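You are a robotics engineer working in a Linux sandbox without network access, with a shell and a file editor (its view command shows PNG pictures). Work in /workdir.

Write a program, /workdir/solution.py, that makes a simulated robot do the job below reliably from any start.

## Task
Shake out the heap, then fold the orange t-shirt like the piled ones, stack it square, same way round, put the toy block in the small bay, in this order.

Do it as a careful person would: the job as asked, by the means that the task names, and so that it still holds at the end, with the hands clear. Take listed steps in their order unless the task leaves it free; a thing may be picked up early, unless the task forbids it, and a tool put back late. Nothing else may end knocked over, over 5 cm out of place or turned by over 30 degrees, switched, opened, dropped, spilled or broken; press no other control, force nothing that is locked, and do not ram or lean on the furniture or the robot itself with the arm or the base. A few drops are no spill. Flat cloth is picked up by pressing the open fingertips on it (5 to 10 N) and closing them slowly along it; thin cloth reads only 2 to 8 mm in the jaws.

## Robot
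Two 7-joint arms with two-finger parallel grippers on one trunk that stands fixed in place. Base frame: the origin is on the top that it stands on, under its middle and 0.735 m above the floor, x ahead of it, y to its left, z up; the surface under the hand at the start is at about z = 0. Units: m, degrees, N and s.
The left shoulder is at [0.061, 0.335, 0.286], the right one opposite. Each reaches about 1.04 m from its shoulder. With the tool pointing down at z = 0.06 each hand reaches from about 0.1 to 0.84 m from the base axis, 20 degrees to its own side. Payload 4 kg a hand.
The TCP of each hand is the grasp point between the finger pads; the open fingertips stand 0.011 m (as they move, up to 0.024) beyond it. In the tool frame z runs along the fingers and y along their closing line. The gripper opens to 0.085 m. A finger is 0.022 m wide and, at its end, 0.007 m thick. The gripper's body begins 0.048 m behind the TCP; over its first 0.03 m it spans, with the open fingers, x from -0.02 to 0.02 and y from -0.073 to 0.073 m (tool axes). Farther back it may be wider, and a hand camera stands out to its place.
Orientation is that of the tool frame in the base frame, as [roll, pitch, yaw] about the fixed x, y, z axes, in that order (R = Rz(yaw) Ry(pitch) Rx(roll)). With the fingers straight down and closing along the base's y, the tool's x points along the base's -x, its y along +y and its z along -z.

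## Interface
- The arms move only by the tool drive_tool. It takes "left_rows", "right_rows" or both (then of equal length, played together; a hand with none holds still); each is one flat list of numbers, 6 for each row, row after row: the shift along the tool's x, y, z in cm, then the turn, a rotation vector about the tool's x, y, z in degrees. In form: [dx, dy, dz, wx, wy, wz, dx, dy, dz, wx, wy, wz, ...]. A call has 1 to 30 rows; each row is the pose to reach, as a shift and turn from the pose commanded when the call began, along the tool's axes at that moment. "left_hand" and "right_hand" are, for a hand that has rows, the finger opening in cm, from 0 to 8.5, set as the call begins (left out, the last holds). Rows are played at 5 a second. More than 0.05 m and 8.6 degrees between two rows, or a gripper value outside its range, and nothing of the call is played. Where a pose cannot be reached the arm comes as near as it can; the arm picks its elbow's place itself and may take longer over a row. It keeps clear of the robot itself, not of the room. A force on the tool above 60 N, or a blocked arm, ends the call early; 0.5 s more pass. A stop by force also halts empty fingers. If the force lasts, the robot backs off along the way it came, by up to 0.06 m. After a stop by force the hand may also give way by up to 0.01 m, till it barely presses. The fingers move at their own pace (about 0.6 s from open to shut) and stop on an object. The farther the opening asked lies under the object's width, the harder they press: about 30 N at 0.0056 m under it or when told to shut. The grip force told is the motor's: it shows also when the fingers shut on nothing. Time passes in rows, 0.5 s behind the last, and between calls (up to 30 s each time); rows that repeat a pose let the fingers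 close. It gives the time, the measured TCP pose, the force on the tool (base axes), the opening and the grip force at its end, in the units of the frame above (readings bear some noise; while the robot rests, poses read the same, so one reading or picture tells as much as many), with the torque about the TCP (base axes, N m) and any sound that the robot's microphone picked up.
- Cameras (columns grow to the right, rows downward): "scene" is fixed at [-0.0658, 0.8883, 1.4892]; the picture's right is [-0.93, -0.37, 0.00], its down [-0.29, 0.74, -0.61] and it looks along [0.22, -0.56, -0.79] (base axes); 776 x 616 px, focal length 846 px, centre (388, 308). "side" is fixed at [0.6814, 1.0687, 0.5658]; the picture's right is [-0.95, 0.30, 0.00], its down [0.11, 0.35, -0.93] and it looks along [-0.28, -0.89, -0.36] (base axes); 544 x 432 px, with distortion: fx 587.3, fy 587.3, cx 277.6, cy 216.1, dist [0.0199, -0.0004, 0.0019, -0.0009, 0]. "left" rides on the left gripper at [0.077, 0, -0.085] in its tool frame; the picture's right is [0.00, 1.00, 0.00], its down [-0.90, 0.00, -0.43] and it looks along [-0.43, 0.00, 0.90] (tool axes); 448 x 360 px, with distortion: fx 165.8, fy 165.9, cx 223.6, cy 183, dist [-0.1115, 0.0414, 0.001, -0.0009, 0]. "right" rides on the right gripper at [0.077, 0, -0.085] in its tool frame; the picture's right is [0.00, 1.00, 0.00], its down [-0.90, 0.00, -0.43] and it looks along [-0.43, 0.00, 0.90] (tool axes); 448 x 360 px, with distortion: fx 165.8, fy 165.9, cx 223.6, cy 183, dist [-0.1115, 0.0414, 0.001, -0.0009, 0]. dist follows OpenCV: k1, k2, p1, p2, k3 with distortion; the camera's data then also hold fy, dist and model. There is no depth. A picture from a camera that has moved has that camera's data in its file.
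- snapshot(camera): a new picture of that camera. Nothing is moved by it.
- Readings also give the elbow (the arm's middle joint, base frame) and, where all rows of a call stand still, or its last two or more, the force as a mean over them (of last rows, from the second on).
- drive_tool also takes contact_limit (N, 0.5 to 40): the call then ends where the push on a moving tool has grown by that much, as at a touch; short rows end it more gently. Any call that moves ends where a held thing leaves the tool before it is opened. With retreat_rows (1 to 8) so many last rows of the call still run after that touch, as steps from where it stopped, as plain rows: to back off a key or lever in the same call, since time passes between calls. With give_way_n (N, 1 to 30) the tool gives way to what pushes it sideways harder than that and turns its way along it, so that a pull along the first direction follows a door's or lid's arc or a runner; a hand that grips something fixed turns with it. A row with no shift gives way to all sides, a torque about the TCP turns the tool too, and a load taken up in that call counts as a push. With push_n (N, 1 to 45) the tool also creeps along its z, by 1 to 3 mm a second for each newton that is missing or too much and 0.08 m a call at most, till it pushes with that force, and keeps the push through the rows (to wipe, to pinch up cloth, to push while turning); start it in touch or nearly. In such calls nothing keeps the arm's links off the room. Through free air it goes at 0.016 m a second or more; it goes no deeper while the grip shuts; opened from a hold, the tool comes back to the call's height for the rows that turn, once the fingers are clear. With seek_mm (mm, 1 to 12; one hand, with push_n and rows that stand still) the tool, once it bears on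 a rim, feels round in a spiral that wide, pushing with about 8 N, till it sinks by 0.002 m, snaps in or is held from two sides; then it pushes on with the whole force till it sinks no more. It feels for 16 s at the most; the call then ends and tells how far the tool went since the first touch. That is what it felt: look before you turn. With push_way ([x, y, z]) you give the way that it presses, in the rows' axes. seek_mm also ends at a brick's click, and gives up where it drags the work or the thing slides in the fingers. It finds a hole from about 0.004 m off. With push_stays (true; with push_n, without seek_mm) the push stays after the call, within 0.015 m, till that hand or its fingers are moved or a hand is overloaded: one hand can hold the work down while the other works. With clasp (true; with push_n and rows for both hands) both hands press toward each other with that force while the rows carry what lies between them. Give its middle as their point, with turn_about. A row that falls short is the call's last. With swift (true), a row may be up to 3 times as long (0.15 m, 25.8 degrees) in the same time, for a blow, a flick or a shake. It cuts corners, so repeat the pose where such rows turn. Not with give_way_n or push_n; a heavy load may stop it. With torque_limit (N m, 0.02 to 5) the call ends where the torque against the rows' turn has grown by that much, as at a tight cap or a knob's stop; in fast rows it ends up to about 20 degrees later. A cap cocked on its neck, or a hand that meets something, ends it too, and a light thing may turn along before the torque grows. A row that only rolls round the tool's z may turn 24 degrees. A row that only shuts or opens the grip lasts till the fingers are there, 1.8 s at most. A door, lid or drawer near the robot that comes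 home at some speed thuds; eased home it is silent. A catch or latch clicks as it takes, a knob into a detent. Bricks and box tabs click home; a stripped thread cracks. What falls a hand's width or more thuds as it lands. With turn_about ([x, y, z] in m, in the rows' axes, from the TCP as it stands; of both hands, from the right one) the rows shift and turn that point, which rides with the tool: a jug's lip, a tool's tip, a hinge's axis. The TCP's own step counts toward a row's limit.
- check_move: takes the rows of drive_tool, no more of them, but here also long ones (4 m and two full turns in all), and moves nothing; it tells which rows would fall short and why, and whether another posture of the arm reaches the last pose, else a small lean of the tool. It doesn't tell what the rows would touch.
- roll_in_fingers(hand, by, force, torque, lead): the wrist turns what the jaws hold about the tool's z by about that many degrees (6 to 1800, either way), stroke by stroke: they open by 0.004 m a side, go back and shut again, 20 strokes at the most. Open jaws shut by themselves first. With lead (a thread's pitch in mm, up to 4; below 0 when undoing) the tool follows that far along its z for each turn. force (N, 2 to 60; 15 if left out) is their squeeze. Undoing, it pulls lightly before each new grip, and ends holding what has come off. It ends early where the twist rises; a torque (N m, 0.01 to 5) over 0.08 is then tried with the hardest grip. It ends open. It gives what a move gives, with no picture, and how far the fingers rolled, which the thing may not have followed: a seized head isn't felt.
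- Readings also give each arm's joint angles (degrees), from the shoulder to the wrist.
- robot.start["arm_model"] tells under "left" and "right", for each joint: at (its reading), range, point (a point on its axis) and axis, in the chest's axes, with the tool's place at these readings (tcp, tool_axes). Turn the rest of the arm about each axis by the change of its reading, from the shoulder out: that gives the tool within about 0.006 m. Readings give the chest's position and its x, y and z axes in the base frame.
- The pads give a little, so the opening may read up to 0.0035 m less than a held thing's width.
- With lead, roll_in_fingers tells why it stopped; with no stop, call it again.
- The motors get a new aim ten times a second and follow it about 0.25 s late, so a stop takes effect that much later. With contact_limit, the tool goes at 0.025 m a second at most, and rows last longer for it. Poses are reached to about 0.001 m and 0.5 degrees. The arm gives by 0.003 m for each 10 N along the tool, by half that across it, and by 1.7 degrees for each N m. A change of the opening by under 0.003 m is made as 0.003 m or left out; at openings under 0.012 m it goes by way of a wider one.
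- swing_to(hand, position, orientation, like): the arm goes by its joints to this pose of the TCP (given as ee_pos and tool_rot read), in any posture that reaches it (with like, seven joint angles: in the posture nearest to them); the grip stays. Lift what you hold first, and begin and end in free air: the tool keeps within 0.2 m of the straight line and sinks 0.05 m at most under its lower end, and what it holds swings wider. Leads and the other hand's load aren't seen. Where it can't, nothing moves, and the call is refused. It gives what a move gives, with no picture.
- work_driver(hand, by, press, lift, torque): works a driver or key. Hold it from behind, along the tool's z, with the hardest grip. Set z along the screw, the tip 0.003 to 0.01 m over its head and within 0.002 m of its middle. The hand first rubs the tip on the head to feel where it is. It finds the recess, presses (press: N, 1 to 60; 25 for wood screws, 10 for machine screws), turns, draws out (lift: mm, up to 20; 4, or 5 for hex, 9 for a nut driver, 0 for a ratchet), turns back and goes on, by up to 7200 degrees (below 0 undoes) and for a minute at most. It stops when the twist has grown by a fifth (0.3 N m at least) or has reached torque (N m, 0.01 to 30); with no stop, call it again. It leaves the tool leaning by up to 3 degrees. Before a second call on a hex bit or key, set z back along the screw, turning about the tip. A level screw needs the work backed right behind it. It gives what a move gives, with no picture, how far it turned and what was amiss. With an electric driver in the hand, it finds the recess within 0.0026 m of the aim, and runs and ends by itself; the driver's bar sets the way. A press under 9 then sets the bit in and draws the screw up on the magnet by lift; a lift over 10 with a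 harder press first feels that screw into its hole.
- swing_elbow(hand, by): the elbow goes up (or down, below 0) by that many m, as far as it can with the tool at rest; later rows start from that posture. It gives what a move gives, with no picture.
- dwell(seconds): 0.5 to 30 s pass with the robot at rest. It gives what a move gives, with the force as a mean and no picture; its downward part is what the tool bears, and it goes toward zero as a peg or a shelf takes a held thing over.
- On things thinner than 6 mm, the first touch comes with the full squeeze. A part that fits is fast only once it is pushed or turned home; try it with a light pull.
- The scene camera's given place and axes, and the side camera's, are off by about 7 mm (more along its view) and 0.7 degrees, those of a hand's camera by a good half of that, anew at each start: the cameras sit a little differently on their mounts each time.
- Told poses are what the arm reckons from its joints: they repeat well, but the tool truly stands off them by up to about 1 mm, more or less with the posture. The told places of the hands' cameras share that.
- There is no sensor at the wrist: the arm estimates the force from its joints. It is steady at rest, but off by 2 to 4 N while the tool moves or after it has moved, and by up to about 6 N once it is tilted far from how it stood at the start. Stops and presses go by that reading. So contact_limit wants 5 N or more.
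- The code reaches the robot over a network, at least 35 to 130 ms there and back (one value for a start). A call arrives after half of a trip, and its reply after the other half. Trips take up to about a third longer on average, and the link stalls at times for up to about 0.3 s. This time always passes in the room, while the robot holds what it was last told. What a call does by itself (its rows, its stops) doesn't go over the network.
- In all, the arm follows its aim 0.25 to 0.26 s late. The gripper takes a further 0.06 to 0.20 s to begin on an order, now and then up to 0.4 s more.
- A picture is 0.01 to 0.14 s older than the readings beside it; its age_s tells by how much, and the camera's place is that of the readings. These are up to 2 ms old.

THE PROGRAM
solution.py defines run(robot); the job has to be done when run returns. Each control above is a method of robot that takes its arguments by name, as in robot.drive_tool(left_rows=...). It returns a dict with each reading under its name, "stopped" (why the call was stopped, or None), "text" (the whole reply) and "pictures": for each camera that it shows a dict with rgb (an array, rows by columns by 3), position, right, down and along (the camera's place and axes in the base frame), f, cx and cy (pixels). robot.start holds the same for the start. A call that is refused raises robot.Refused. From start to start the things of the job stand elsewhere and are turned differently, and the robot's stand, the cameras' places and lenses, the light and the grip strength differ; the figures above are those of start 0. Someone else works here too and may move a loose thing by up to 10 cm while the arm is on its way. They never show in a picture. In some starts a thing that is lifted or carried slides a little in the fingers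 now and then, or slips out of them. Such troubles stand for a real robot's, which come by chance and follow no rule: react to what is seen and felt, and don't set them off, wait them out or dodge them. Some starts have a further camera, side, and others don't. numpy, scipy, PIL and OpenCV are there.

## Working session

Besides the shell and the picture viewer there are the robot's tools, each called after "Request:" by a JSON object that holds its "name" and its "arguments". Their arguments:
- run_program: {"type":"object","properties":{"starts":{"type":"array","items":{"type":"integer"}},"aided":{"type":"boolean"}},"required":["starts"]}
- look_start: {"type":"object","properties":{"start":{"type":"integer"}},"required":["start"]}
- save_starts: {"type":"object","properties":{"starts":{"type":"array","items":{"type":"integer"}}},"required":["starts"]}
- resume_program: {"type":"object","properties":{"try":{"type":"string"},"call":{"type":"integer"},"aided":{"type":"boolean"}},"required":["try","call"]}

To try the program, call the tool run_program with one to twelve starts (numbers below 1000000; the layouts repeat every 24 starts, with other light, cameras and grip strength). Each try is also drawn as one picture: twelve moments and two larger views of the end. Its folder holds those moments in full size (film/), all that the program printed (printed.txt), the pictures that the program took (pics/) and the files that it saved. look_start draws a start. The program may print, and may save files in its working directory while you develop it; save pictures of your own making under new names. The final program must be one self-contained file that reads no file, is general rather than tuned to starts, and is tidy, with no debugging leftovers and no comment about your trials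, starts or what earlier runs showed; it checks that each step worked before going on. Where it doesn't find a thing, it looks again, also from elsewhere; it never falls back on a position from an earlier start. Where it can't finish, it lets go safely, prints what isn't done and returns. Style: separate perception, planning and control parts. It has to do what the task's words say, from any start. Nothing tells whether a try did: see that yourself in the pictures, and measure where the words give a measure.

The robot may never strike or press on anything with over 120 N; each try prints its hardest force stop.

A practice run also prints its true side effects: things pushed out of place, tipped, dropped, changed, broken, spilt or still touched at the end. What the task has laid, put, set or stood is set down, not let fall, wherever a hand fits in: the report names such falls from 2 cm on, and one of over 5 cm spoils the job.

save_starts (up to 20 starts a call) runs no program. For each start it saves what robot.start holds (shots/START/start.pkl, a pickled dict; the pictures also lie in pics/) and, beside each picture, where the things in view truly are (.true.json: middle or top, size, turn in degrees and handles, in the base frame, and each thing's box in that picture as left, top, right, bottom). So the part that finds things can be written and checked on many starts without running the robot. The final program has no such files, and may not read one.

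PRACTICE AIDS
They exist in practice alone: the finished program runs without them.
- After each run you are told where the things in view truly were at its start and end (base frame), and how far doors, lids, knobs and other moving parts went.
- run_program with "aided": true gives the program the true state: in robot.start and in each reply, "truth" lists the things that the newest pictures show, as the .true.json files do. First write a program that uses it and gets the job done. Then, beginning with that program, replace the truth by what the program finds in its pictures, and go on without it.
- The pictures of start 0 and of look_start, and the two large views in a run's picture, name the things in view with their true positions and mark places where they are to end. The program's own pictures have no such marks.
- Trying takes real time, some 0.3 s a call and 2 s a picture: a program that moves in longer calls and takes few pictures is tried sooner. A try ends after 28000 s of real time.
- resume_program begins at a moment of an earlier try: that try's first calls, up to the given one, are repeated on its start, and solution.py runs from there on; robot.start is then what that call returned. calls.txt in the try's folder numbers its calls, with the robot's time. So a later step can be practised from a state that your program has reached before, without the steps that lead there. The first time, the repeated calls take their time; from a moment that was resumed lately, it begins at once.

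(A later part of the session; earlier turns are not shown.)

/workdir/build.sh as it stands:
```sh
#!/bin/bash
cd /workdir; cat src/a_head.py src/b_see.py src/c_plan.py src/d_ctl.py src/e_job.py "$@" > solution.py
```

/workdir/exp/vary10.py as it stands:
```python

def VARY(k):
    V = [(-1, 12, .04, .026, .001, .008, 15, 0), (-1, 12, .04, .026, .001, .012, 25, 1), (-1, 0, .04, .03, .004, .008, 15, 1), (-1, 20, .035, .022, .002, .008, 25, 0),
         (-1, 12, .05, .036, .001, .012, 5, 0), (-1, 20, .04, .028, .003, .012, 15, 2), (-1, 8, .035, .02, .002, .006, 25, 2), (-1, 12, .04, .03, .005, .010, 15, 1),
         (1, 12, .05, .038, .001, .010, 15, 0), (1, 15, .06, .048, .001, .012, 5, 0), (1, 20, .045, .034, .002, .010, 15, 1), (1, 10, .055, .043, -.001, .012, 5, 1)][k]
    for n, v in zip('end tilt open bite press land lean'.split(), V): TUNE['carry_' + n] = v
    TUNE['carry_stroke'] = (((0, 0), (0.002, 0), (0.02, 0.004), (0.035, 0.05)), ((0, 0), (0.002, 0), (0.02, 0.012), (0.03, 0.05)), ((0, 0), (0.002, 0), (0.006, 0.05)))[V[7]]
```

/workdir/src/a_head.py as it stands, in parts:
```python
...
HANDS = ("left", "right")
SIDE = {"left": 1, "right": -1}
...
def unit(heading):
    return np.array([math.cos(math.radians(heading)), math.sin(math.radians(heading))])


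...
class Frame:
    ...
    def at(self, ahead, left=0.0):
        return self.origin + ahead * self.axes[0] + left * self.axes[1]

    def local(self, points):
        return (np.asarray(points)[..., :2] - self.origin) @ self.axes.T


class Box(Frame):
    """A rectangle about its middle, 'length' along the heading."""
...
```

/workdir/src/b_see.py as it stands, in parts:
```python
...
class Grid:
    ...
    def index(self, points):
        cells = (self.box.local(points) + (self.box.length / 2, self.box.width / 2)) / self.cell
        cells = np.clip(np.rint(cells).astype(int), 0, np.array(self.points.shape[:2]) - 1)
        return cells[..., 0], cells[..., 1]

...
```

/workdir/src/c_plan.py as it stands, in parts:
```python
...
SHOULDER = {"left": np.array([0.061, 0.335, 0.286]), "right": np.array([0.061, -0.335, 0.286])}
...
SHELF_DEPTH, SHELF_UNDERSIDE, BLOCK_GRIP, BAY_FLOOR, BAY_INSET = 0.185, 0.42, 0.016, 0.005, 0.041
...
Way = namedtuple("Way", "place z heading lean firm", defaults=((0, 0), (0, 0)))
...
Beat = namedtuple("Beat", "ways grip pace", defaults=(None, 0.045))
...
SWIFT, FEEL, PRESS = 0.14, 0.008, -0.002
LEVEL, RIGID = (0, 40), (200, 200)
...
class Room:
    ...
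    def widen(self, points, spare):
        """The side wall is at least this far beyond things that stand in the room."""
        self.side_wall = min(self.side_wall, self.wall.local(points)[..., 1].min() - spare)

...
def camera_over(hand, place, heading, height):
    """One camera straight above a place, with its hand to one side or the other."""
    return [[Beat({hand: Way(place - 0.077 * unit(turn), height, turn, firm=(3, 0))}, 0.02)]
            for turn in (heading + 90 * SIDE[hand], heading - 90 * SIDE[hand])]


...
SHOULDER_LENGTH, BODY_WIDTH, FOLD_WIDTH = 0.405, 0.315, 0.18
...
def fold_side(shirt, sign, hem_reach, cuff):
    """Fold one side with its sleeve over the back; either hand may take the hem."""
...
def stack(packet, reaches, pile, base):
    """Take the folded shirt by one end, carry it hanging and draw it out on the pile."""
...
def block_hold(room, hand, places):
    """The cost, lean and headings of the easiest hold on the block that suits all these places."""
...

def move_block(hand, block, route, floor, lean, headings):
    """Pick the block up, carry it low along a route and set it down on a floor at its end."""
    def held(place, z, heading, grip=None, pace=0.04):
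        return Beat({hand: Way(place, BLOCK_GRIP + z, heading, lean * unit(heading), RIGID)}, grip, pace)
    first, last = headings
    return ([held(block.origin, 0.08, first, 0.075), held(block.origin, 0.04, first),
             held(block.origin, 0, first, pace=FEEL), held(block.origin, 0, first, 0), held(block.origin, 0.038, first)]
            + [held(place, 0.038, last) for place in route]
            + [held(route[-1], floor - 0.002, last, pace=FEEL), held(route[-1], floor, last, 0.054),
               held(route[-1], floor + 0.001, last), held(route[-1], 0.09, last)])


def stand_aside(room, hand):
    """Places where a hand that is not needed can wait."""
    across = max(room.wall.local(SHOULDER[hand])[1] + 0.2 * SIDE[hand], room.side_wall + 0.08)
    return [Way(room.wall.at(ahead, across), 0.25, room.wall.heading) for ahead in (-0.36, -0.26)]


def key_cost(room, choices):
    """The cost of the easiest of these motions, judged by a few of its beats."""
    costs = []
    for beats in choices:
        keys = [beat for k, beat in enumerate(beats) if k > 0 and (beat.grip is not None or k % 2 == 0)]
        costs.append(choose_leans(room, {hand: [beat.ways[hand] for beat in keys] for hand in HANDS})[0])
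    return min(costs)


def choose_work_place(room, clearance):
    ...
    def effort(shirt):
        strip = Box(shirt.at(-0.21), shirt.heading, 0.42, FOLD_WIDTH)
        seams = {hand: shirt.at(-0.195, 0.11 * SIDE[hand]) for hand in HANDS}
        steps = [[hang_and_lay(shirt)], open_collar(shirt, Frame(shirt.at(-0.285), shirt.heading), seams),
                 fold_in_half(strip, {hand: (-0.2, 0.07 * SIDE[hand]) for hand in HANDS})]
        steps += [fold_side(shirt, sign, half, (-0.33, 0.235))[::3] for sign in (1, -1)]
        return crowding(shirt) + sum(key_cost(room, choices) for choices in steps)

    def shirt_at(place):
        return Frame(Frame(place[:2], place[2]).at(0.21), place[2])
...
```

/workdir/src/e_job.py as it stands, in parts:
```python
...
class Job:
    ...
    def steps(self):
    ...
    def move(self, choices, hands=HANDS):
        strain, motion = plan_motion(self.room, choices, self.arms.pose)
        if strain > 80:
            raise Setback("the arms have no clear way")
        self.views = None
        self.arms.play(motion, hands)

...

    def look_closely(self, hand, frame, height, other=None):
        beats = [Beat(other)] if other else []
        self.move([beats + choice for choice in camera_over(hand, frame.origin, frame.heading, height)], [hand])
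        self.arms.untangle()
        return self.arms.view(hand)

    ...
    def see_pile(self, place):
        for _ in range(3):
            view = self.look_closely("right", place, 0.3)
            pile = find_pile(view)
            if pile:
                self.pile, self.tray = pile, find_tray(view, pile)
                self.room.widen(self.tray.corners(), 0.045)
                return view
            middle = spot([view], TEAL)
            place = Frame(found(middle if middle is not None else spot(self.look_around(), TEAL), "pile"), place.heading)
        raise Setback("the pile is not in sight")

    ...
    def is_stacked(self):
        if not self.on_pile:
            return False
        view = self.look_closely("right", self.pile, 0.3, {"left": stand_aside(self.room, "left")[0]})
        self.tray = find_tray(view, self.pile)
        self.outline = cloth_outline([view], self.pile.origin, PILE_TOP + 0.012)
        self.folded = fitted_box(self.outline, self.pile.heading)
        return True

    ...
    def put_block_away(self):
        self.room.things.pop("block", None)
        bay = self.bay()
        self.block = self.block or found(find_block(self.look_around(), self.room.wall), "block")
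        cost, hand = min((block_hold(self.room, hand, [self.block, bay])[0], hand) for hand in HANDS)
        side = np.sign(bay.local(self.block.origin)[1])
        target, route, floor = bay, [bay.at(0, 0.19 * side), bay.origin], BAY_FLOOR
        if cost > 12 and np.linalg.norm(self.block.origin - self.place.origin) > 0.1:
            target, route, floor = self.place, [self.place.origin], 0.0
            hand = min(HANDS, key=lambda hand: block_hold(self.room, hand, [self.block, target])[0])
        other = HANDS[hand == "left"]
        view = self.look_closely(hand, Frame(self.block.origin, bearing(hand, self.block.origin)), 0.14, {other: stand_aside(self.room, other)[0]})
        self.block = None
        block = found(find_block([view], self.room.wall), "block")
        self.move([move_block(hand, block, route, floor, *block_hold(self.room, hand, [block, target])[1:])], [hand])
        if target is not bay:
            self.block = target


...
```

```bash
cd /workdir && for k in 0 2 6 7 10 16 21 22 23; do echo == $k; grep -A3 -E '^block strain [0-9]{2}' /tmp/mock_start$k/log.txt | head -4 | cut -c1-420; done; for k in 14 16 19 23; do echo == $k; grep -A1 -E '^stack strain ([5-9]|[0-9]{2})' /tmp/mock_start$k/log.txt | head -2 | cut -c1-320; done
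```

```text
== 0
block strain 12.1
     ? 15:r.near 0.011 | 16:r.near 0.017 | 17:r.near 0.008
     l 0:0,0 0:0,0 0:0,0 0:0,0 0:0,0 0:0,0 0:0,0 0:0,0 0:0,0* 0:0,0 0:0,0 0:0,0 0:0,0 0:0,0 0:0,0 0:0,0 0:0,0 0:0,0 0:0,0 0:0,0 0:0,0 0:0,0 0:0,0
     r 11:2,1 48:4,1 85:6,2 122:8,2 159:10,3 196:11,3 196:11,3 196:11,3 196:11,3* 196:11,3 165:8,3 134:4,2 102:0,1 71:-4,0 39:-8,-1 8:-12,-2 8:-12,-2 8:-12,-2 8:-12,-2 8:-12,-2 8:-12,-2 8:-12,-2 8:-12,-2
== 2
block strain 216.2
     ? 14:r.near 0.056 | 15:r.near 0.059 | 16:r.near 0.067 | 17:r.near 0.074 | 18:r.near 0.027
     l 0:0,0 0:0,0 0:0,0 0:0,0 0:0,0 0:0,0 0:0,0 0:0,0 0:0,0* 0:0,0 0:0,0 0:0,0 0:0,0 0:0,0 0:0,0 0:0,0 0:0,0 0:0,0 0:0,0 0:0,0 0:0,0 0:0,0 0:0,0 0:0,0
     r 16:5,8 52:6,7 88:7,7 125:9,6 161:10,5 197:11,4 197:11,4 197:11,4 197:11,4* 197:11,4 157:10,5 117:8,6 78:6,7 38:4,8 -1:2,9 -41:-7,3 -81:-12,10 -81:-2,12 -81:-2,12 -81:-2,12 -81:-2,12 -81:-2,12 -81:-2,12 -81:-2,12
== 6
block strain 114.1
     ? 11:r.near 0.027 | 12:r.near 0.053 | 13:r.near 0.048 | 14:r.near 0.026
     l 0:0,0 0:0,0 0:0,0 0:0,0 0:0,0* 0:0,0 0:0,0 0:0,0 0:0,0 0:0,0 0:0,0 0:0,0 0:0,0 0:0,0 0:0,0 0:0,0 0:0,0 0:0,0 0:0,0 0:0,0
     r -2:8,7 21:11,4 21:11,4 21:11,4 21:11,4* 21:11,4 31:10,6 40:8,7 50:6,8 60:5,9 69:3,10 79:2,11 88:0,12 88:0,12 88:0,12 88:0,12 88:0,12 88:0,12 88:0,12 88:0,12
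== 7
block strain 26.1
     ? 9:r.near 0.015 | 10:r.near 0.026
     l 44:14,-14 44:14,-14 44:14,-14 44:14,-14 44:14,-14* 44:14,-14 44:14,-14 44:14,-14 44:14,-14 44:14,-14 44:14,-14 44:14,-14 44:14,-14 44:14,-14 44:14,-14 44:14,-14 44:14,-14 44:14,-14 44:14,-14
     r 35:1,-5 65:0,0 65:0,0 65:0,0 65:0,0* 65:0,0 47:0,0 30:0,0 12:0,0 -4:0,0 -22:0,0 -39:0,0 -39:0,0 -39:0,0 -39:0,0 -39:0,0 -39:0,0 -39:0,0 -39:0,0
== 10
block strain 15.3
     ? 10:l.near 0.020 | 11:l.near 0.017
     l 92:0,0 59:0,0 25:0,0 -8:0,0 -8:0,0 -8:0,0 -8:0,0* -8:0,0 -19:0,0 -30:0,0 -41:0,0 -53:0,0 -64:0,0 -75:0,0 -87:0,0 -87:0,0 -87:0,0 -87:0,0 -87:0,0 -87:0,0 -87:0,0 -87:0,0
     r 0:0,0 0:0,0 0:0,0 0:0,0 0:0,0 0:0,0 0:0,0* 0:0,0 0:0,0 0:0,0 0:0,0 0:0,0 0:0,0 0:0,0 0:0,0 0:0,0 0:0,0 0:0,0 0:0,0 0:0,0 0:0,0 0:0,0
== 16
block strain 34.9
     ? 10:l.near 0.021 | 11:l.near 0.030 | 12:l.near 0.011
     l 91:0,0 58:0,0 25:0,0 -7:0,0 -7:0,0 -7:0,0 -7:0,0* -7:0,0 -15:0,0 -23:0,0 -31:0,0 -39:0,0 -47:0,0 -54:0,0 -62:0,0 -70:0,0 -70:0,0 -70:0,0 -70:0,0 -70:0,0 -70:0,0 -70:0,0 -70:0,0
     r 0:0,0 0:0,0 0:0,0 0:0,0 0:0,0 0:0,0 0:0,0* 0:0,0 0:0,0 0:0,0 0:0,0 0:0,0 0:0,0 0:0,0 0:0,0 0:0,0 0:0,0 0:0,0 0:0,0 0:0,0 0:0,0 0:0,0 0:0,0
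== 21
block strain 20.1
     ? 14:pair[7, 15] 0.003 | 15:pair[7, 15] -0.002 | 16:pair[7, 15] 0.006 | 17:pair[7, 15] 0.005 | 18:pair[7, 15] 0.005 | 19:pair[7, 14] -0.000
     l 77:5,23 77:5,23 77:5,23 77:5,23* 77:5,23 59:6,18 40:6,12 22:7,6 4:7,1 -13:8,-5 -31:8,-11 -49:9,-17 -68:9,-22 -68:9,-22 -68:9,-22 -68:9,-22 -68:9,-22 -68:9,-22 -68:9,-22 -68:9,-22
     r 0:0,0 0:0,0 0:0,0 0:0,0* 0:0,0 0:0,0 0:0,0 0:0,0 0:0,0 0:0,0 0:0,0 0:0,0 0:10,0 0:20,0 0:40,0 0:40,-20 0:40,-20 0:40,-20 0:40,-20 0:40,-20
== 22
block strain 127.1
     ? 11:r.near 0.050 | 12:r.near 0.038 | 13:r.near 0.056 | 14:r.near 0.016
     l 0:0,0 0:0,0 0:0,0 0:0,0 0:0,0* 0:0,0 0:0,0 0:0,0 0:0,0 0:0,0 0:0,0 0:0,0 0:0,0 0:0,0 0:0,0 0:0,0 0:0,0 0:0,0 0:0,0 0:0,0
     r -22:-6,2 -17:-11,4 -17:-11,4 -17:-11,4 -17:-11,4* -17:-11,4 -26:-10,5 -34:-9,6 -43:-8,7 -52:-6,8 -61:-5,9 -70:-4,11 -79:-12,10 -79:-2,12 -79:-2,12 -79:-2,12 -79:-2,12 -79:-2,12 -79:-2,12 -79:-2,12
== 23
block strain 147.3
     ? 9:l.near 0.032 | 10:l.near 0.061 | 11:l.near 0.059 | 12:l.near 0.027
     l 103:0,0 72:0,0 40:0,0 8:0,0 8:0,0 8:0,0 8:0,0* 8:0,0 -9:0,0 -26:0,0 -44:0,0 -61:0,0 -79:0,0 -97:0,0 -97:0,0 -97:0,0 -97:0,0 -97:0,0 -97:0,0 -97:0,0 -97:0,0
     r 1:0,0 1:0,0 1:0,0 1:0,0 1:0,0 1:0,0 1:0,0* 1:0,0 1:0,0 1:0,0 1:0,0 1:0,0 1:0,0 1:0,0 1:0,0 1:0,0 1:0,0 1:0,0 1:0,0 1:0,0 1:0,0
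== 14
stack strain 9.9
     ? 6:l.j7 0.016 | 7:l.j7 0.011 | 8*:l.j7 0.011
== 16
stack strain 11.6
     ? 6:pair[5, 1] 0.003 | 7:pair[5, 1] 0.003 | 8*:pair[5, 1] 0.003
== 19
stack strain 7.9
     ? 7:l.near 0.013 | 8:l.near 0.014 | 9*:l.near 0.014 | 30:r.near 0.009
== 23
stack strain 11.5
     ? 6:pair[5, 1] 0.003 | 7:pair[5, 1] 0.003 | 8*:pair[5, 1] 0.003
```

```bash
cd /workdir && python - <<'E'
p='src/c_plan.py'; s=open(p).read()
a=s.index('def move_block'); b=s.index('def key_cost')
s=s[:a]+'''def move_block(hand, block, route, floor, lean, headings):
    """Pick the block up, carry it low along a route and set it down on a floor at its end."""
    def held(place, z, heading, grip=None, pace=0.04, firm=RIGID):
        return Beat({hand: Way(place, BLOCK_GRIP + z, heading, lean * unit(heading), firm)}, grip, pace)
    first, last = headings
    return ([held(block.origin, 0.08, first, 0.075), held(block.origin, 0.04, first),
             held(block.origin, 0, first, pace=FEEL), held(block.origin, 0, first, 0), held(block.origin, 0.025, first),
             held(block.origin, 0.04, first, firm=(0, 0))]
            + [held(place, 0.04, last, firm=(0, 0)) for place in route]
            + [held(route[-1], 0.035, last), held(route[-1], floor - 0.002, last, pace=FEEL),
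               held(route[-1], floor, last, 0.054), held(route[-1], floor + 0.001, last), held(route[-1], 0.07, last)])


def with_other_aside(room, hand, choices):
    """The same motions of one hand, after the other has gone to one of the places where it can wait."""
    other = HANDS[hand == "left"]
    across = max(room.wall.local(SHOULDER[other])[1] + 0.2 * SIDE[other], room.side_wall + 0.08)
    return [[Beat({other: Way(room.wall.at(ahead, across), 0.26, room.wall.heading)})] + beats
            for ahead in (-0.42, -0.3) for beats in choices]


'''+s[b:]
s=s.replace('''        steps += [fold_side(shirt, sign, half, (-0.33, 0.235))[::3] for sign in (1, -1)]
''','''        steps += [fold_side(shirt, sign, half, (-0.33, 0.235))[::3] for sign in (1, -1)]
        packet = Box(shirt.at(-0.13), shirt.heading, 0.21, FOLD_WIDTH)
        steps.append([beats[:8] for beats in stack(packet, dict.fromkeys(HANDS, 0.105), packet, 0)])
''')
open(p,'w').write(s)
p='src/e_job.py'; s=open(p).read()
s=s.replace('''    def look_closely(self, hand, frame, height, other=None):
        beats = [Beat(other)] if other else []
        self.move([beats + choice for choice in camera_over(hand, frame.origin, frame.heading, height)], [hand])
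''','''    def look_closely(self, hand, frame, height, alone=False):
        choices = camera_over(hand, frame.origin, frame.heading, height)
        self.move(with_other_aside(self.room, hand, choices) if alone else choices, [hand])
''')
s=s.replace(''', {"left": stand_aside(self.room, "left")[0]})''',''', alone=True)''')
s=s.replace('''        other = HANDS[hand == "left"]
''','').replace(''', {other: stand_aside(self.room, other)[0]})''',''', alone=True)''')
s=s.replace('''        self.move([move_block(hand, block, route, floor, *block_hold(self.room, hand, [block, target])[1:])], [hand])
''','''        beats = move_block(hand, block, route, floor, *block_hold(self.room, hand, [block, target])[1:])
        self.move(with_other_aside(self.room, hand, [beats]), [hand])
''')
s=s.replace('''        for _ in range(3):
            view = self.look_closely("right", place, 0.3)
''','''        for _ in range(3):
            self.room.widen(place.origin, 0.16)
            view = self.look_closely("right", place, 0.3)
''')
open(p,'w').write(s)
E
./build.sh exp/dbg.py exp/vary10.py; (python -m tools.mock2 $(seq 0 11) | grep -v '^The shirt is' > /tmp/m1 &  python -m tools.mock2 $(seq 12 23) | grep -v '^The shirt is' > /tmp/m2; wait); cat /tmp/m1 /tmp/m2 | cut -c1-230
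```

```text
0 ['laid [0.652 0.125] 24.0 ']  [] t=165 11s
1 ['laid [0.64  0.185] 18.0 '] stack:1.9 [] t=167 10s
2 ['laid [0.602 0.085] 30.0 ']  [] t=168 10s
3 ['laid [0.67  0.343] 36.0 '] half:3.6 [] t=167 11s
4 ['laid [0.59  0.303] 36.0 '] stack:2.2 [] t=166 11s
5 ['laid [0.612 0.205] 24.0 ']  [] t=161 11s
6 ['laid [0.709 0.002] 6.0 ']  [] t=138 11s
7 ['laid [0.53  0.178] 36.0 '] heap:11.3 s1:1.6 side:8.9 s4:3.2 stack:3.2 [] t=161 12s
8 ['laid [0.556 0.201] 42.0 '] heap:2.4 stack:2.3 block:1.6 [] t=169 12s
9 ['laid [0.71 0.06] 0.0 ']  [] t=141 12s
10 ['laid [0.621 0.376] 48.0 ']  [] t=165 12s
11 ['laid [0.71 0.08] 0.0 ']  [] t=143 11s
12 ['laid [ 0.582 -0.065] -30.0 ']  [] t=171 11s
13 ['laid [0.59  0.108] 36.0 ']  [] t=155 10s
14 ['laid [0.562 0.225] 30.0 '] heap:1.6 stack:9.9 [] t=164 11s
15 ['laid [0.64 0.19] 18.0 ']  [] t=161 11s
16 ['laid [0.581 0.416] 48.0 '] stack:11.6 [] t=168 11s
17 ['laid [0.57  0.123] 36.0 ']  [] t=170 11s
18 ['laid [0.642 0.225] 30.0 ']  [] t=160 11s
19 ['laid [ 0.622 -0.125] -30.0 '] stack:3.0 [] t=168 11s
20 ['laid [0.652 0.095] 24.0 ']  [] t=160 11s
21 ['laid [0.64 0.19] 18.0 '] block:6.3 [] t=168 12s
22 ['laid [0.602 0.1  ] 30.0 ']  [] t=153 12s
23 ['laid [0.581 0.431] 48.0 '] heap:6.9 flap:2.5 half:2.5 stack:11.5 [] t=167 12s
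```

Request:
{"name": "run_program", "arguments": {"starts": [288,313,338,367,393,431,449,466,485,516,548,573], "aided": true}}

```text
start 288: the program ran to its end; ended at 254 s after 154 calls; force stops 0; side effects: none; picture: runs/010_start288/film.png
truly, at the start (base frame, m): orange t-shirt middle [0.646, -0.04, 0.032], its own corners (two of the hem, then the upper outer ends) [[0.567, -0.034, 0.001], [0.64, -0.036, 0.001], [0.682, -0.145, 0.001], [0.602, 0.043, 0.001]], the middle of its top edge [0.726, -0.074, 0.005], 21% lying open; toy block middle [0.347, 0.271, 0.02], turned -72.0 degrees; small bay top [0.247, -0.442, 0.005], turned -83.0 degrees; folded teal t-shirt middle [0.415, -0.418, 0.036], turned -82.0 degrees; folded blue t-shirt middle [0.429, -0.42, 0.015], turned -85.0 degrees; memory tray middle [0.385, -0.425, 0.009], turned -83.0 degrees
truly, at the end (base frame, m): orange t-shirt middle [0.409, -0.43, 0.058], its own corners (two of the hem, then the upper outer ends) [[0.484, -0.383, 0.059], [0.506, -0.512, 0.04], [0.493, -0.448, 0.051], [0.471, -0.424, 0.053]], the middle of its top edge [0.516, -0.408, 0.048], 32% lying open; toy block middle [0.347, 0.271, 0.02], turned -72.0 degrees; small bay top [0.247, -0.442, 0.005], turned -83.0 degrees; folded teal t-shirt middle [0.415, -0.418, 0.036], turned -82.0 degrees; memory tray middle [0.385, -0.425, 0.009], turned -83.0 degrees; folded blue t-shirt middle [0.429, -0.42, 0.015], turned -85.0 degrees
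Stopped at putting the block in the small bay: the block is not in sight. Not done: putting the block in the small bay

start 313: the program ran to its end; ended at 280 s after 158 calls; force stops 0; side effects: none; picture: runs/010_start313/film.png
truly, at the start (base frame, m): orange t-shirt middle [0.698, 0.218, 0.032], its own corners (two of the hem, then the upper outer ends) [[0.62, 0.207, 0.001], [0.691, 0.221, 0.001], [0.755, 0.123, 0.001], [0.638, 0.29, 0.001]], the middle of its top edge [0.784, 0.201, 0.005], 20% lying open; toy block middle [0.369, 0.419, 0.02], turned -85.0 degrees; small bay top [0.234, -0.377, 0.005], turned -78.0 degrees; folded teal t-shirt middle [0.399, -0.337, 0.036], turned -76.0 degrees; folded blue t-shirt middle [0.413, -0.336, 0.015], turned -79.0 degrees; memory tray middle [0.37, -0.347, 0.009], turned -78.0 degrees; blue towel middle [0.727, -0.267, 0.01], its own corners [[0.596, -0.451, 0.001], [0.817, -0.49, 0.001], [0.802, -0.039, 0.001], [0.628, -0.077, 0.001]], 59% lying open
truly, at the end (base frame, m): orange t-shirt middle [0.397, -0.351, 0.057], its own corners (two of the hem, then the upper outer ends) [[0.459, -0.323, 0.067], [0.496, -0.418, 0.035], [0.501, -0.369, 0.049], [0.386, -0.372, 0.057]], the middle of its top edge [0.495, -0.296, 0.048], 31% lying open; toy block middle [0.369, 0.419, 0.02], turned -85.0 degrees; small bay top [0.234, -0.377, 0.005], turned -78.0 degrees; folded teal t-shirt middle [0.399, -0.337, 0.036], turned -76.0 degrees; memory tray middle [0.37, -0.347, 0.009], turned -78.0 degrees; folded blue t-shirt middle [0.413, -0.336, 0.015], turned -79.0 degrees
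Stopped at putting the block in the small bay: the block is not in sight. Not done: putting the block in the small bay

start 338: the program ran to its end; ended at 281 s after 169 calls; force stops 0; side effects: none; picture: runs/010_start338/film.png
truly, at the start (base frame, m): orange t-shirt middle [0.666, 0.065, 0.032], its own corners (two of the hem, then the upper outer ends) [[0.588, 0.055, 0.001], [0.659, 0.068, 0.001], [0.722, -0.031, 0.001], [0.606, 0.137, 0.001]], the middle of its top edge [0.752, 0.048, 0.005], 21% lying open; toy block middle [0.301, 0.299, 0.02], turned -73.0 degrees; small bay top [0.204, -0.505, 0.005], turned -83.0 degrees; folded teal t-shirt middle [0.372, -0.479, 0.036], turned -81.0 degrees; blue towel middle [0.677, -0.417, 0.01], its own corners [[0.546, -0.601, 0.001], [0.767, -0.64, 0.001], [0.752, -0.189, 0.001], [0.578, -0.227, 0.001]], 59% lying open; folded blue t-shirt middle [0.386, -0.48, 0.015], turned -84.0 degrees; memory tray middle [0.342, -0.487, 0.009], turned -83.0 degrees; packet of price tags middle [0.821, -0.153, 0.025], turned -93.0 degrees; packet of drawing pins middle [0.825, -0.266, 0.021], turned -87.0 degrees
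truly, at the end (base frame, m): orange t-shirt middle [0.372, -0.481, 0.058], its own corners (two of the hem, then the upper outer ends) [[0.449, -0.426, 0.061], [0.456, -0.503, 0.055], [0.454, -0.492, 0.056], [0.419, -0.494, 0.063]], the middle of its top edge [0.474, -0.445, 0.051], 30% lying open; toy block middle [0.301, 0.299, 0.02], turned -73.0 degrees; small bay top [0.204, -0.505, 0.005], turned -83.0 degrees; folded teal t-shirt middle [0.372, -0.479, 0.036], turned -81.0 degrees; memory tray middle [0.342, -0.487, 0.009], turned -83.0 degrees; folded blue t-shirt middle [0.386, -0.48, 0.015], turned -84.0 degrees; brown shipping box back bottom flap middle [-0.039, -0.441, -0.123], turned to 0.0 degrees (shut 90.0, open 0.0)
truly, parts that move: brown shipping box left bottom flap turns from 90 (shut) to 0 (open) degrees: 0 at the start, 0 to 0 on the way, 0 at the end; brown shipping box front bottom flap turns from 90 (shut) to 0 (open) degrees: 0 at the start, 0 to 0 on the way, 0 at the end; brown shipping box back bottom flap turns from 90 (shut) to 0 (open) degrees: 0 at the start, 0 to 0 on the way, 0 at the end
Stopped at putting the block in the small bay: the block is not in sight. Not done: putting the block in the small bay

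start 367: the program ran to its end; ended at 341 s after 185 calls; force stops 0; side effects: none; picture: runs/010_start367/film.png
truly, at the start (base frame, m): orange t-shirt middle [0.48, 0.159, 0.032], its own corners (two of the hem, then the upper outer ends) [[0.435, 0.093, 0.001], [0.473, 0.155, 0.001], [0.588, 0.137, 0.001], [0.386, 0.163, 0.001]], the middle of its top edge [0.55, 0.211, 0.005], 21% lying open; toy block middle [0.02, 0.149, 0.02], turned -25.0 degrees; small bay top [0.453, -0.422, 0.005], turned -41.0 degrees; folded teal t-shirt middle [0.563, -0.292, 0.036], turned -40.0 degrees; folded blue t-shirt middle [0.576, -0.285, 0.015], turned -43.0 degrees; memory tray middle [0.545, -0.318, 0.009], turned -41.0 degrees; packet of paper clips middle [0.532, 0.352, 0.021], turned -42.0 degrees; packet of labels middle [0.452, 0.426, 0.025], turned -48.0 degrees
truly, at the end (base frame, m): orange t-shirt middle [0.57, -0.297, 0.059], its own corners (two of the hem, then the upper outer ends) [[0.597, -0.221, 0.057], [0.685, -0.285, 0.054], [0.648, -0.268, 0.054], [0.627, -0.27, 0.061]], the middle of its top edge [0.62, -0.199, 0.048], 31% lying open; toy block middle [0.017, 0.145, 0.02], turned -50.0 degrees; small bay top [0.453, -0.422, 0.005], turned -41.0 degrees; folded teal t-shirt middle [0.563, -0.292, 0.036], turned -40.0 degrees; memory tray middle [0.545, -0.318, 0.009], turned -41.0 degrees; folded blue t-shirt middle [0.576, -0.285, 0.015], turned -43.0 degrees
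Stopped at putting the block in the small bay: the block is not in sight. Not done: putting the block in the small bay

start 393: the program ran to its end; ended at 222 s after 101 calls; force stops 0; side effects: none; picture: runs/010_start393/film.png
truly, at the start (base frame, m): orange t-shirt middle [0.666, 0.212, 0.032], its own corners (two of the hem, then the upper outer ends) [[0.592, 0.184, 0.001], [0.659, 0.213, 0.001], [0.743, 0.132, 0.001], [0.591, 0.269, 0.001]], the middle of its top edge [0.753, 0.215, 0.005], 20% lying open; toy block middle [0.356, 0.425, 0.02], turned -79.0 degrees; small bay top [0.244, -0.36, 0.005], turned -91.0 degrees; folded teal t-shirt middle [0.414, -0.36, 0.036], turned -90.0 degrees
truly, at the end (base frame, m): orange t-shirt middle [0.403, -0.369, 0.057], its own corners (two of the hem, then the upper outer ends) [[0.497, -0.338, 0.055], [0.481, -0.399, 0.064], [0.477, -0.375, 0.059], [0.44, -0.407, 0.068]], the middle of its top edge [0.505, -0.36, 0.051], 28% lying open; toy block middle [0.244, -0.362, 0.025], turned 89.0 degrees; small bay top [0.244, -0.36, 0.005], turned -91.0 degrees; folded teal t-shirt middle [0.414, -0.36, 0.036], turned -90.0 degrees; memory tray middle [0.383, -0.363, 0.009], turned -91.0 degrees; folded blue t-shirt middle [0.424, -0.369, 0.015], turned -93.0 degrees; brown shipping box back bottom flap middle [0.011, -0.291, -0.123], turned to 0.0 degrees (shut 90.0, open 0.0)
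truly, parts that move: brown shipping box left bottom flap turns from 90 (shut) to 0 (open) degrees: 0 at the start, 0 to 0 on the way, 0 at the end; brown shipping box front bottom flap turns from 90 (shut) to 0 (open) degrees: 0 at the start, 0 to 0 on the way, 0 at the end; brown shipping box back bottom flap turns from 90 (shut) to 0 (open) degrees: 0 at the start, 0 to 0 on the way, 0 at the end
The shirt is folded and stacked, and the block is in the small bay.

start 431: the program ran to its end; ended at 320 s after 172 calls; force stops 0; side effects: none; picture: runs/010_start431/film.png
truly, at the start (base frame, m): orange t-shirt middle [0.597, 0.271, 0.032], its own corners (two of the hem, then the upper outer ends) [[0.518, 0.274, 0.001], [0.59, 0.275, 0.001], [0.637, 0.168, 0.001], [0.549, 0.353, 0.001]], the middle of its top edge [0.678, 0.241, 0.005], 21% lying open; toy block middle [0.302, 0.579, 0.02], turned -81.0 degrees; small bay top [0.173, -0.102, 0.005], turned -98.0 degrees; folded teal t-shirt middle [0.342, -0.122, 0.036], turned -97.0 degrees; folded blue t-shirt middle [0.351, -0.137, 0.015], turned -99.0 degrees; memory tray middle [0.311, -0.121, 0.009], turned -98.0 degrees; blue towel middle [0.677, -0.117, 0.01], its own corners [[0.546, -0.301, 0.001], [0.767, -0.34, 0.001], [0.752, 0.111, 0.001], [0.578, 0.073, 0.001]], 59% lying open
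truly, at the end (base frame, m): orange t-shirt middle [0.32, -0.156, 0.06], its own corners (two of the hem, then the upper outer ends) [[0.414, -0.119, 0.056], [0.405, -0.207, 0.055], [0.357, -0.159, 0.057], [0.331, -0.212, 0.067]], the middle of its top edge [0.424, -0.163, 0.048], 27% lying open; toy block middle [0.302, 0.579, 0.02], turned -81.0 degrees; small bay top [0.16, -0.132, 0.005], turned -96.0 degrees; folded teal t-shirt middle [0.33, -0.147, 0.036], turned -95.0 degrees; memory tray middle [0.299, -0.147, 0.009], turned -96.0 degrees; folded blue t-shirt middle [0.34, -0.161, 0.015], turned -98.0 degrees; brown shipping box back bottom flap middle [-0.039, -0.141, -0.123], turned to 0.0 degrees (shut 90.0, open 0.0)
truly, parts that move: brown shipping box left bottom flap turns from 90 (shut) to 0 (open) degrees: 0 at the start, 0 to 0 on the way, 0 at the end; brown shipping box front bottom flap turns from 90 (shut) to 0 (open) degrees: 0 at the start, 0 to 0 on the way, 0 at the end; brown shipping box back bottom flap turns from 90 (shut) to 0 (open) degrees: 0 at the start, 0 to 0 on the way, 0 at the end
Stopped at putting the block in the small bay: the block is not in sight. Not done: putting the block in the small bay

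start 449: the program ran to its end; ended at 219 s after 97 calls; force stops 0; side effects: none; picture: runs/010_start449/film.png
truly, at the start (base frame, m): orange t-shirt middle [0.63, 0.015, 0.032], its own corners (two of the hem, then the upper outer ends) [[0.556, -0.015, 0.001], [0.622, 0.016, 0.001], [0.709, -0.062, 0.001], [0.553, 0.07, 0.001]], the middle of its top edge [0.716, 0.021, 0.005], 21% lying open; toy block middle [0.336, 0.238, 0.02], turned -86.0 degrees; small bay top [0.175, -0.555, 0.005], turned -93.0 degrees
truly, at the end (base frame, m): orange t-shirt middle [0.339, -0.565, 0.058], its own corners (two of the hem, then the upper outer ends) [[0.419, -0.531, 0.057], [0.405, -0.608, 0.055], [0.43, -0.573, 0.05], [0.374, -0.598, 0.067]], the middle of its top edge [0.45, -0.546, 0.048], 31% lying open; toy block middle [0.172, -0.563, 0.025], turned 87.0 degrees; small bay top [0.175, -0.555, 0.005], turned -93.0 degrees; folded teal t-shirt middle [0.345, -0.562, 0.036], turned -92.0 degrees; memory tray middle [0.314, -0.564, 0.009], turned -93.0 degrees; folded blue t-shirt middle [0.355, -0.573, 0.015], turned -95.0 degrees
The shirt is folded and stacked, and the block is in the small bay.

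start 466: the program ran to its end; ended at 220 s after 99 calls; force stops 0; side effects: none; picture: runs/010_start466/film.png
truly, at the start (base frame, m): orange t-shirt middle [0.681, 0.275, 0.032], its own corners (two of the hem, then the upper outer ends) [[0.603, 0.288, 0.001], [0.675, 0.28, 0.001], [0.708, 0.169, 0.001], [0.644, 0.362, 0.001]], the middle of its top edge [0.758, 0.235, 0.005], 21% lying open; toy block middle [0.363, 0.556, 0.02], turned -99.0 degrees; small bay top [0.21, -0.212, 0.005], turned -89.0 degrees; folded teal t-shirt middle [0.38, -0.205, 0.036], turned -87.0 degrees; folded blue t-shirt middle [0.391, -0.211, 0.015], turned -90.0 degrees; memory tray middle [0.349, -0.209, 0.009], turned -89.0 degrees
truly, at the end (base frame, m): orange t-shirt middle [0.379, -0.208, 0.059], its own corners (two of the hem, then the upper outer ends) [[0.458, -0.184, 0.055], [0.461, -0.265, 0.057], [0.424, -0.29, 0.054], [0.434, -0.23, 0.061]], the middle of its top edge [0.487, -0.181, 0.048], 30% lying open; toy block middle [0.213, -0.217, 0.025], turned -178.0 degrees; small bay top [0.21, -0.212, 0.005], turned -89.0 degrees; folded teal t-shirt middle [0.38, -0.205, 0.036], turned -87.0 degrees; memory tray middle [0.349, -0.209, 0.009], turned -89.0 degrees; folded blue t-shirt middle [0.391, -0.211, 0.015], turned -90.0 degrees
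The shirt is folded and stacked, and the block is in the small bay.

start 485: the program ran to its end; ended at 285 s after 161 calls; force stops 0; side effects: none; picture: runs/010_start485/film.png
truly, at the start (base frame, m): orange t-shirt middle [0.716, 0.005, 0.032], its own corners (two of the hem, then the upper outer ends) [[0.637, 0.004, 0.001], [0.71, 0.009, 0.001], [0.762, -0.095, 0.001], [0.664, 0.084, 0.001]], the middle of its top edge [0.799, -0.021, 0.005], 21% lying open; toy block middle [0.37, 0.342, 0.02], turned -108.0 degrees; small bay top [0.261, -0.289, 0.005], turned -111.0 degrees; folded teal t-shirt middle [0.421, -0.347, 0.036], turned -110.0 degrees; folded blue t-shirt middle [0.427, -0.356, 0.015], turned -113.0 degrees; memory tray middle [0.39, -0.339, 0.009], turned -111.0 degrees
truly, at the end (base frame, m): orange t-shirt middle [0.412, -0.332, 0.06], its own corners (two of the hem, then the upper outer ends) [[0.496, -0.342, 0.059], [0.37, -0.227, 0.017], [0.415, -0.407, 0.048], [0.422, -0.367, 0.062]], the middle of its top edge [0.525, -0.396, 0.048], 32% lying open; toy block middle [0.37, 0.342, 0.02], turned -108.0 degrees; small bay top [0.26, -0.296, 0.005], turned -110.0 degrees; folded teal t-shirt middle [0.42, -0.351, 0.036], turned -109.0 degrees; memory tray middle [0.39, -0.344, 0.009], turned -110.0 degrees; folded blue t-shirt middle [0.427, -0.36, 0.015], turned -112.0 degrees
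Stopped at putting the block in the small bay: the block is not in sight. Not done: putting the block in the small bay

start 516: the program ran to its end; ended at 288 s after 180 calls; force stops 0; side effects: none; picture: runs/010_start516/film.png
truly, at the start (base frame, m): orange t-shirt middle [0.687, 0.152, 0.032], its own corners (two of the hem, then the upper outer ends) [[0.608, 0.145, 0.001], [0.68, 0.156, 0.001], [0.74, 0.056, 0.001], [0.629, 0.227, 0.001]], the middle of its top edge [0.771, 0.133, 0.005], 20% lying open; toy block middle [0.383, 0.411, 0.02], turned -107.0 degrees; small bay top [0.218, -0.324, 0.005], turned -104.0 degrees; folded teal t-shirt middle [0.384, -0.362, 0.036], turned -103.0 degrees; memory tray middle [0.353, -0.357, 0.009], turned -104.0 degrees; folded blue t-shirt middle [0.392, -0.374, 0.015], turned -105.0 degrees
truly, at the end (base frame, m): orange t-shirt middle [0.38, -0.364, 0.062], its own corners (two of the hem, then the upper outer ends) [[0.476, -0.355, 0.055], [0.452, -0.411, 0.056], [0.393, -0.386, 0.051], [0.374, -0.414, 0.067]], the middle of its top edge [0.478, -0.365, 0.052], 25% lying open; toy block middle [0.383, 0.411, 0.02], turned -107.0 degrees; small bay top [0.218, -0.324, 0.005], turned -104.0 degrees; folded teal t-shirt middle [0.384, -0.362, 0.036], turned -103.0 degrees; memory tray middle [0.353, -0.357, 0.009], turned -104.0 degrees; folded blue t-shirt middle [0.392, -0.374, 0.015], turned -105.0 degrees; brown shipping box back bottom flap middle [0.011, -0.341, -0.123], turned to 0.0 degrees (shut 90.0, open 0.0)
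truly, parts that move: brown shipping box left bottom flap turns from 90 (shut) to 0 (open) degrees: 0 at the start, 0 to 0 on the way, 0 at the end; brown shipping box front bottom flap turns from 90 (shut) to 0 (open) degrees: 0 at the start, 0 to 0 on the way, 0 at the end; brown shipping box back bottom flap turns from 90 (shut) to 0 (open) degrees: 0 at the start, 0 to 0 on the way, 0 at the end
Stopped at putting the block in the small bay: the block is not in sight. Not done: putting the block in the small bay

start 548: the program ran to its end; ended at 211 s after 99 calls; force stops 0; side effects: none; picture: runs/010_start548/film.png
truly, at the start (base frame, m): orange t-shirt middle [0.633, 0.013, 0.032], its own corners (two of the hem, then the upper outer ends) [[0.555, 0.001, 0.001], [0.626, 0.016, 0.001], [0.691, -0.081, 0.001], [0.572, 0.084, 0.001]], the middle of its top edge [0.719, -0.003, 0.005], 20% lying open; toy block middle [0.387, 0.272, 0.02], turned -116.0 degrees; small bay top [0.267, -0.573, 0.005], turned -87.0 degrees; folded teal t-shirt middle [0.437, -0.561, 0.036], turned -86.0 degrees; folded blue t-shirt middle [0.451, -0.566, 0.015], turned -89.0 degrees; blue towel middle [0.727, -0.417, 0.01], its own corners [[0.596, -0.601, 0.001], [0.817, -0.64, 0.001], [0.802, -0.189, 0.001], [0.628, -0.227, 0.001]], 59% lying open; memory tray middle [0.406, -0.566, 0.009], turned -87.0 degrees
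truly, at the end (base frame, m): orange t-shirt middle [0.392, -0.54, 0.052], its own corners (two of the hem, then the upper outer ends) [[0.288, -0.428, 0.023], [0.379, -0.432, 0.033], [0.452, -0.538, 0.048], [0.417, -0.573, 0.064]], the middle of its top edge [0.533, -0.542, 0.048], 35% lying open; toy block middle [0.263, -0.551, 0.028], turned 180.0 degrees; small bay top [0.267, -0.573, 0.005], turned -87.0 degrees; folded teal t-shirt middle [0.437, -0.561, 0.036], turned -86.0 degrees; memory tray middle [0.406, -0.566, 0.009], turned -87.0 degrees; folded blue t-shirt middle [0.451, -0.566, 0.015], turned -89.0 degrees
The shirt is folded and stacked, and the block is in the small bay.

start 573: the program ran to its end; ended at 279 s after 164 calls; force stops 0; side effects: none; picture: runs/010_start573/film.png
truly, at the start (base frame, m): orange t-shirt middle [0.637, 0.138, 0.032], its own corners (two of the hem, then the upper outer ends) [[0.559, 0.124, 0.001], [0.63, 0.14, 0.001], [0.698, 0.046, 0.001], [0.573, 0.207, 0.001]], the middle of its top edge [0.723, 0.125, 0.005], 21% lying open; toy block middle [0.359, 0.4, 0.02], turned -104.0 degrees; small bay top [0.217, -0.449, 0.005], turned -69.0 degrees; folded teal t-shirt middle [0.375, -0.385, 0.036], turned -68.0 degrees; folded blue t-shirt middle [0.388, -0.388, 0.015], turned -71.0 degrees; memory tray middle [0.347, -0.399, 0.009], turned -69.0 degrees; blue towel middle [0.727, -0.317, 0.01], its own corners [[0.596, -0.501, 0.001], [0.817, -0.54, 0.001], [0.802, -0.089, 0.001], [0.628, -0.127, 0.001]], 59% lying open
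truly, at the end (base frame, m): orange t-shirt middle [0.361, -0.38, 0.061], its own corners (two of the hem, then the upper outer ends) [[0.434, -0.339, 0.051], [0.252, -0.334, 0.048], [0.409, -0.385, 0.048], [0.379, -0.419, 0.053]], the middle of its top edge [0.485, -0.349, 0.045], 30% lying open; toy block middle [0.359, 0.4, 0.02], turned -104.0 degrees; small bay top [0.217, -0.449, 0.005], turned -69.0 degrees; folded teal t-shirt middle [0.375, -0.385, 0.036], turned -68.0 degrees; memory tray middle [0.347, -0.399, 0.009], turned -69.0 degrees; folded blue t-shirt middle [0.388, -0.388, 0.015], turned -71.0 degrees; brown shipping box back bottom flap middle [0.011, -0.341, -0.123], turned to 0.0 degrees (shut 90.0, open 0.0)
truly, parts that move: brown shipping box left bottom flap turns from 90 (shut) to 0 (open) degrees: 0 at the start, 0 to 0 on the way, 0 at the end; brown shipping box front bottom flap turns from 90 (shut) to 0 (open) degrees: 0 at the start, 0 to 0 on the way, 0 at the end; brown shipping box back bottom flap turns from 90 (shut) to 0 (open) degrees: 0 at the start, 0 to 0 on the way, 0 at the end
Stopped at putting the block in the small bay: the block is not in sight. Not done: putting the block in the small bay
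```

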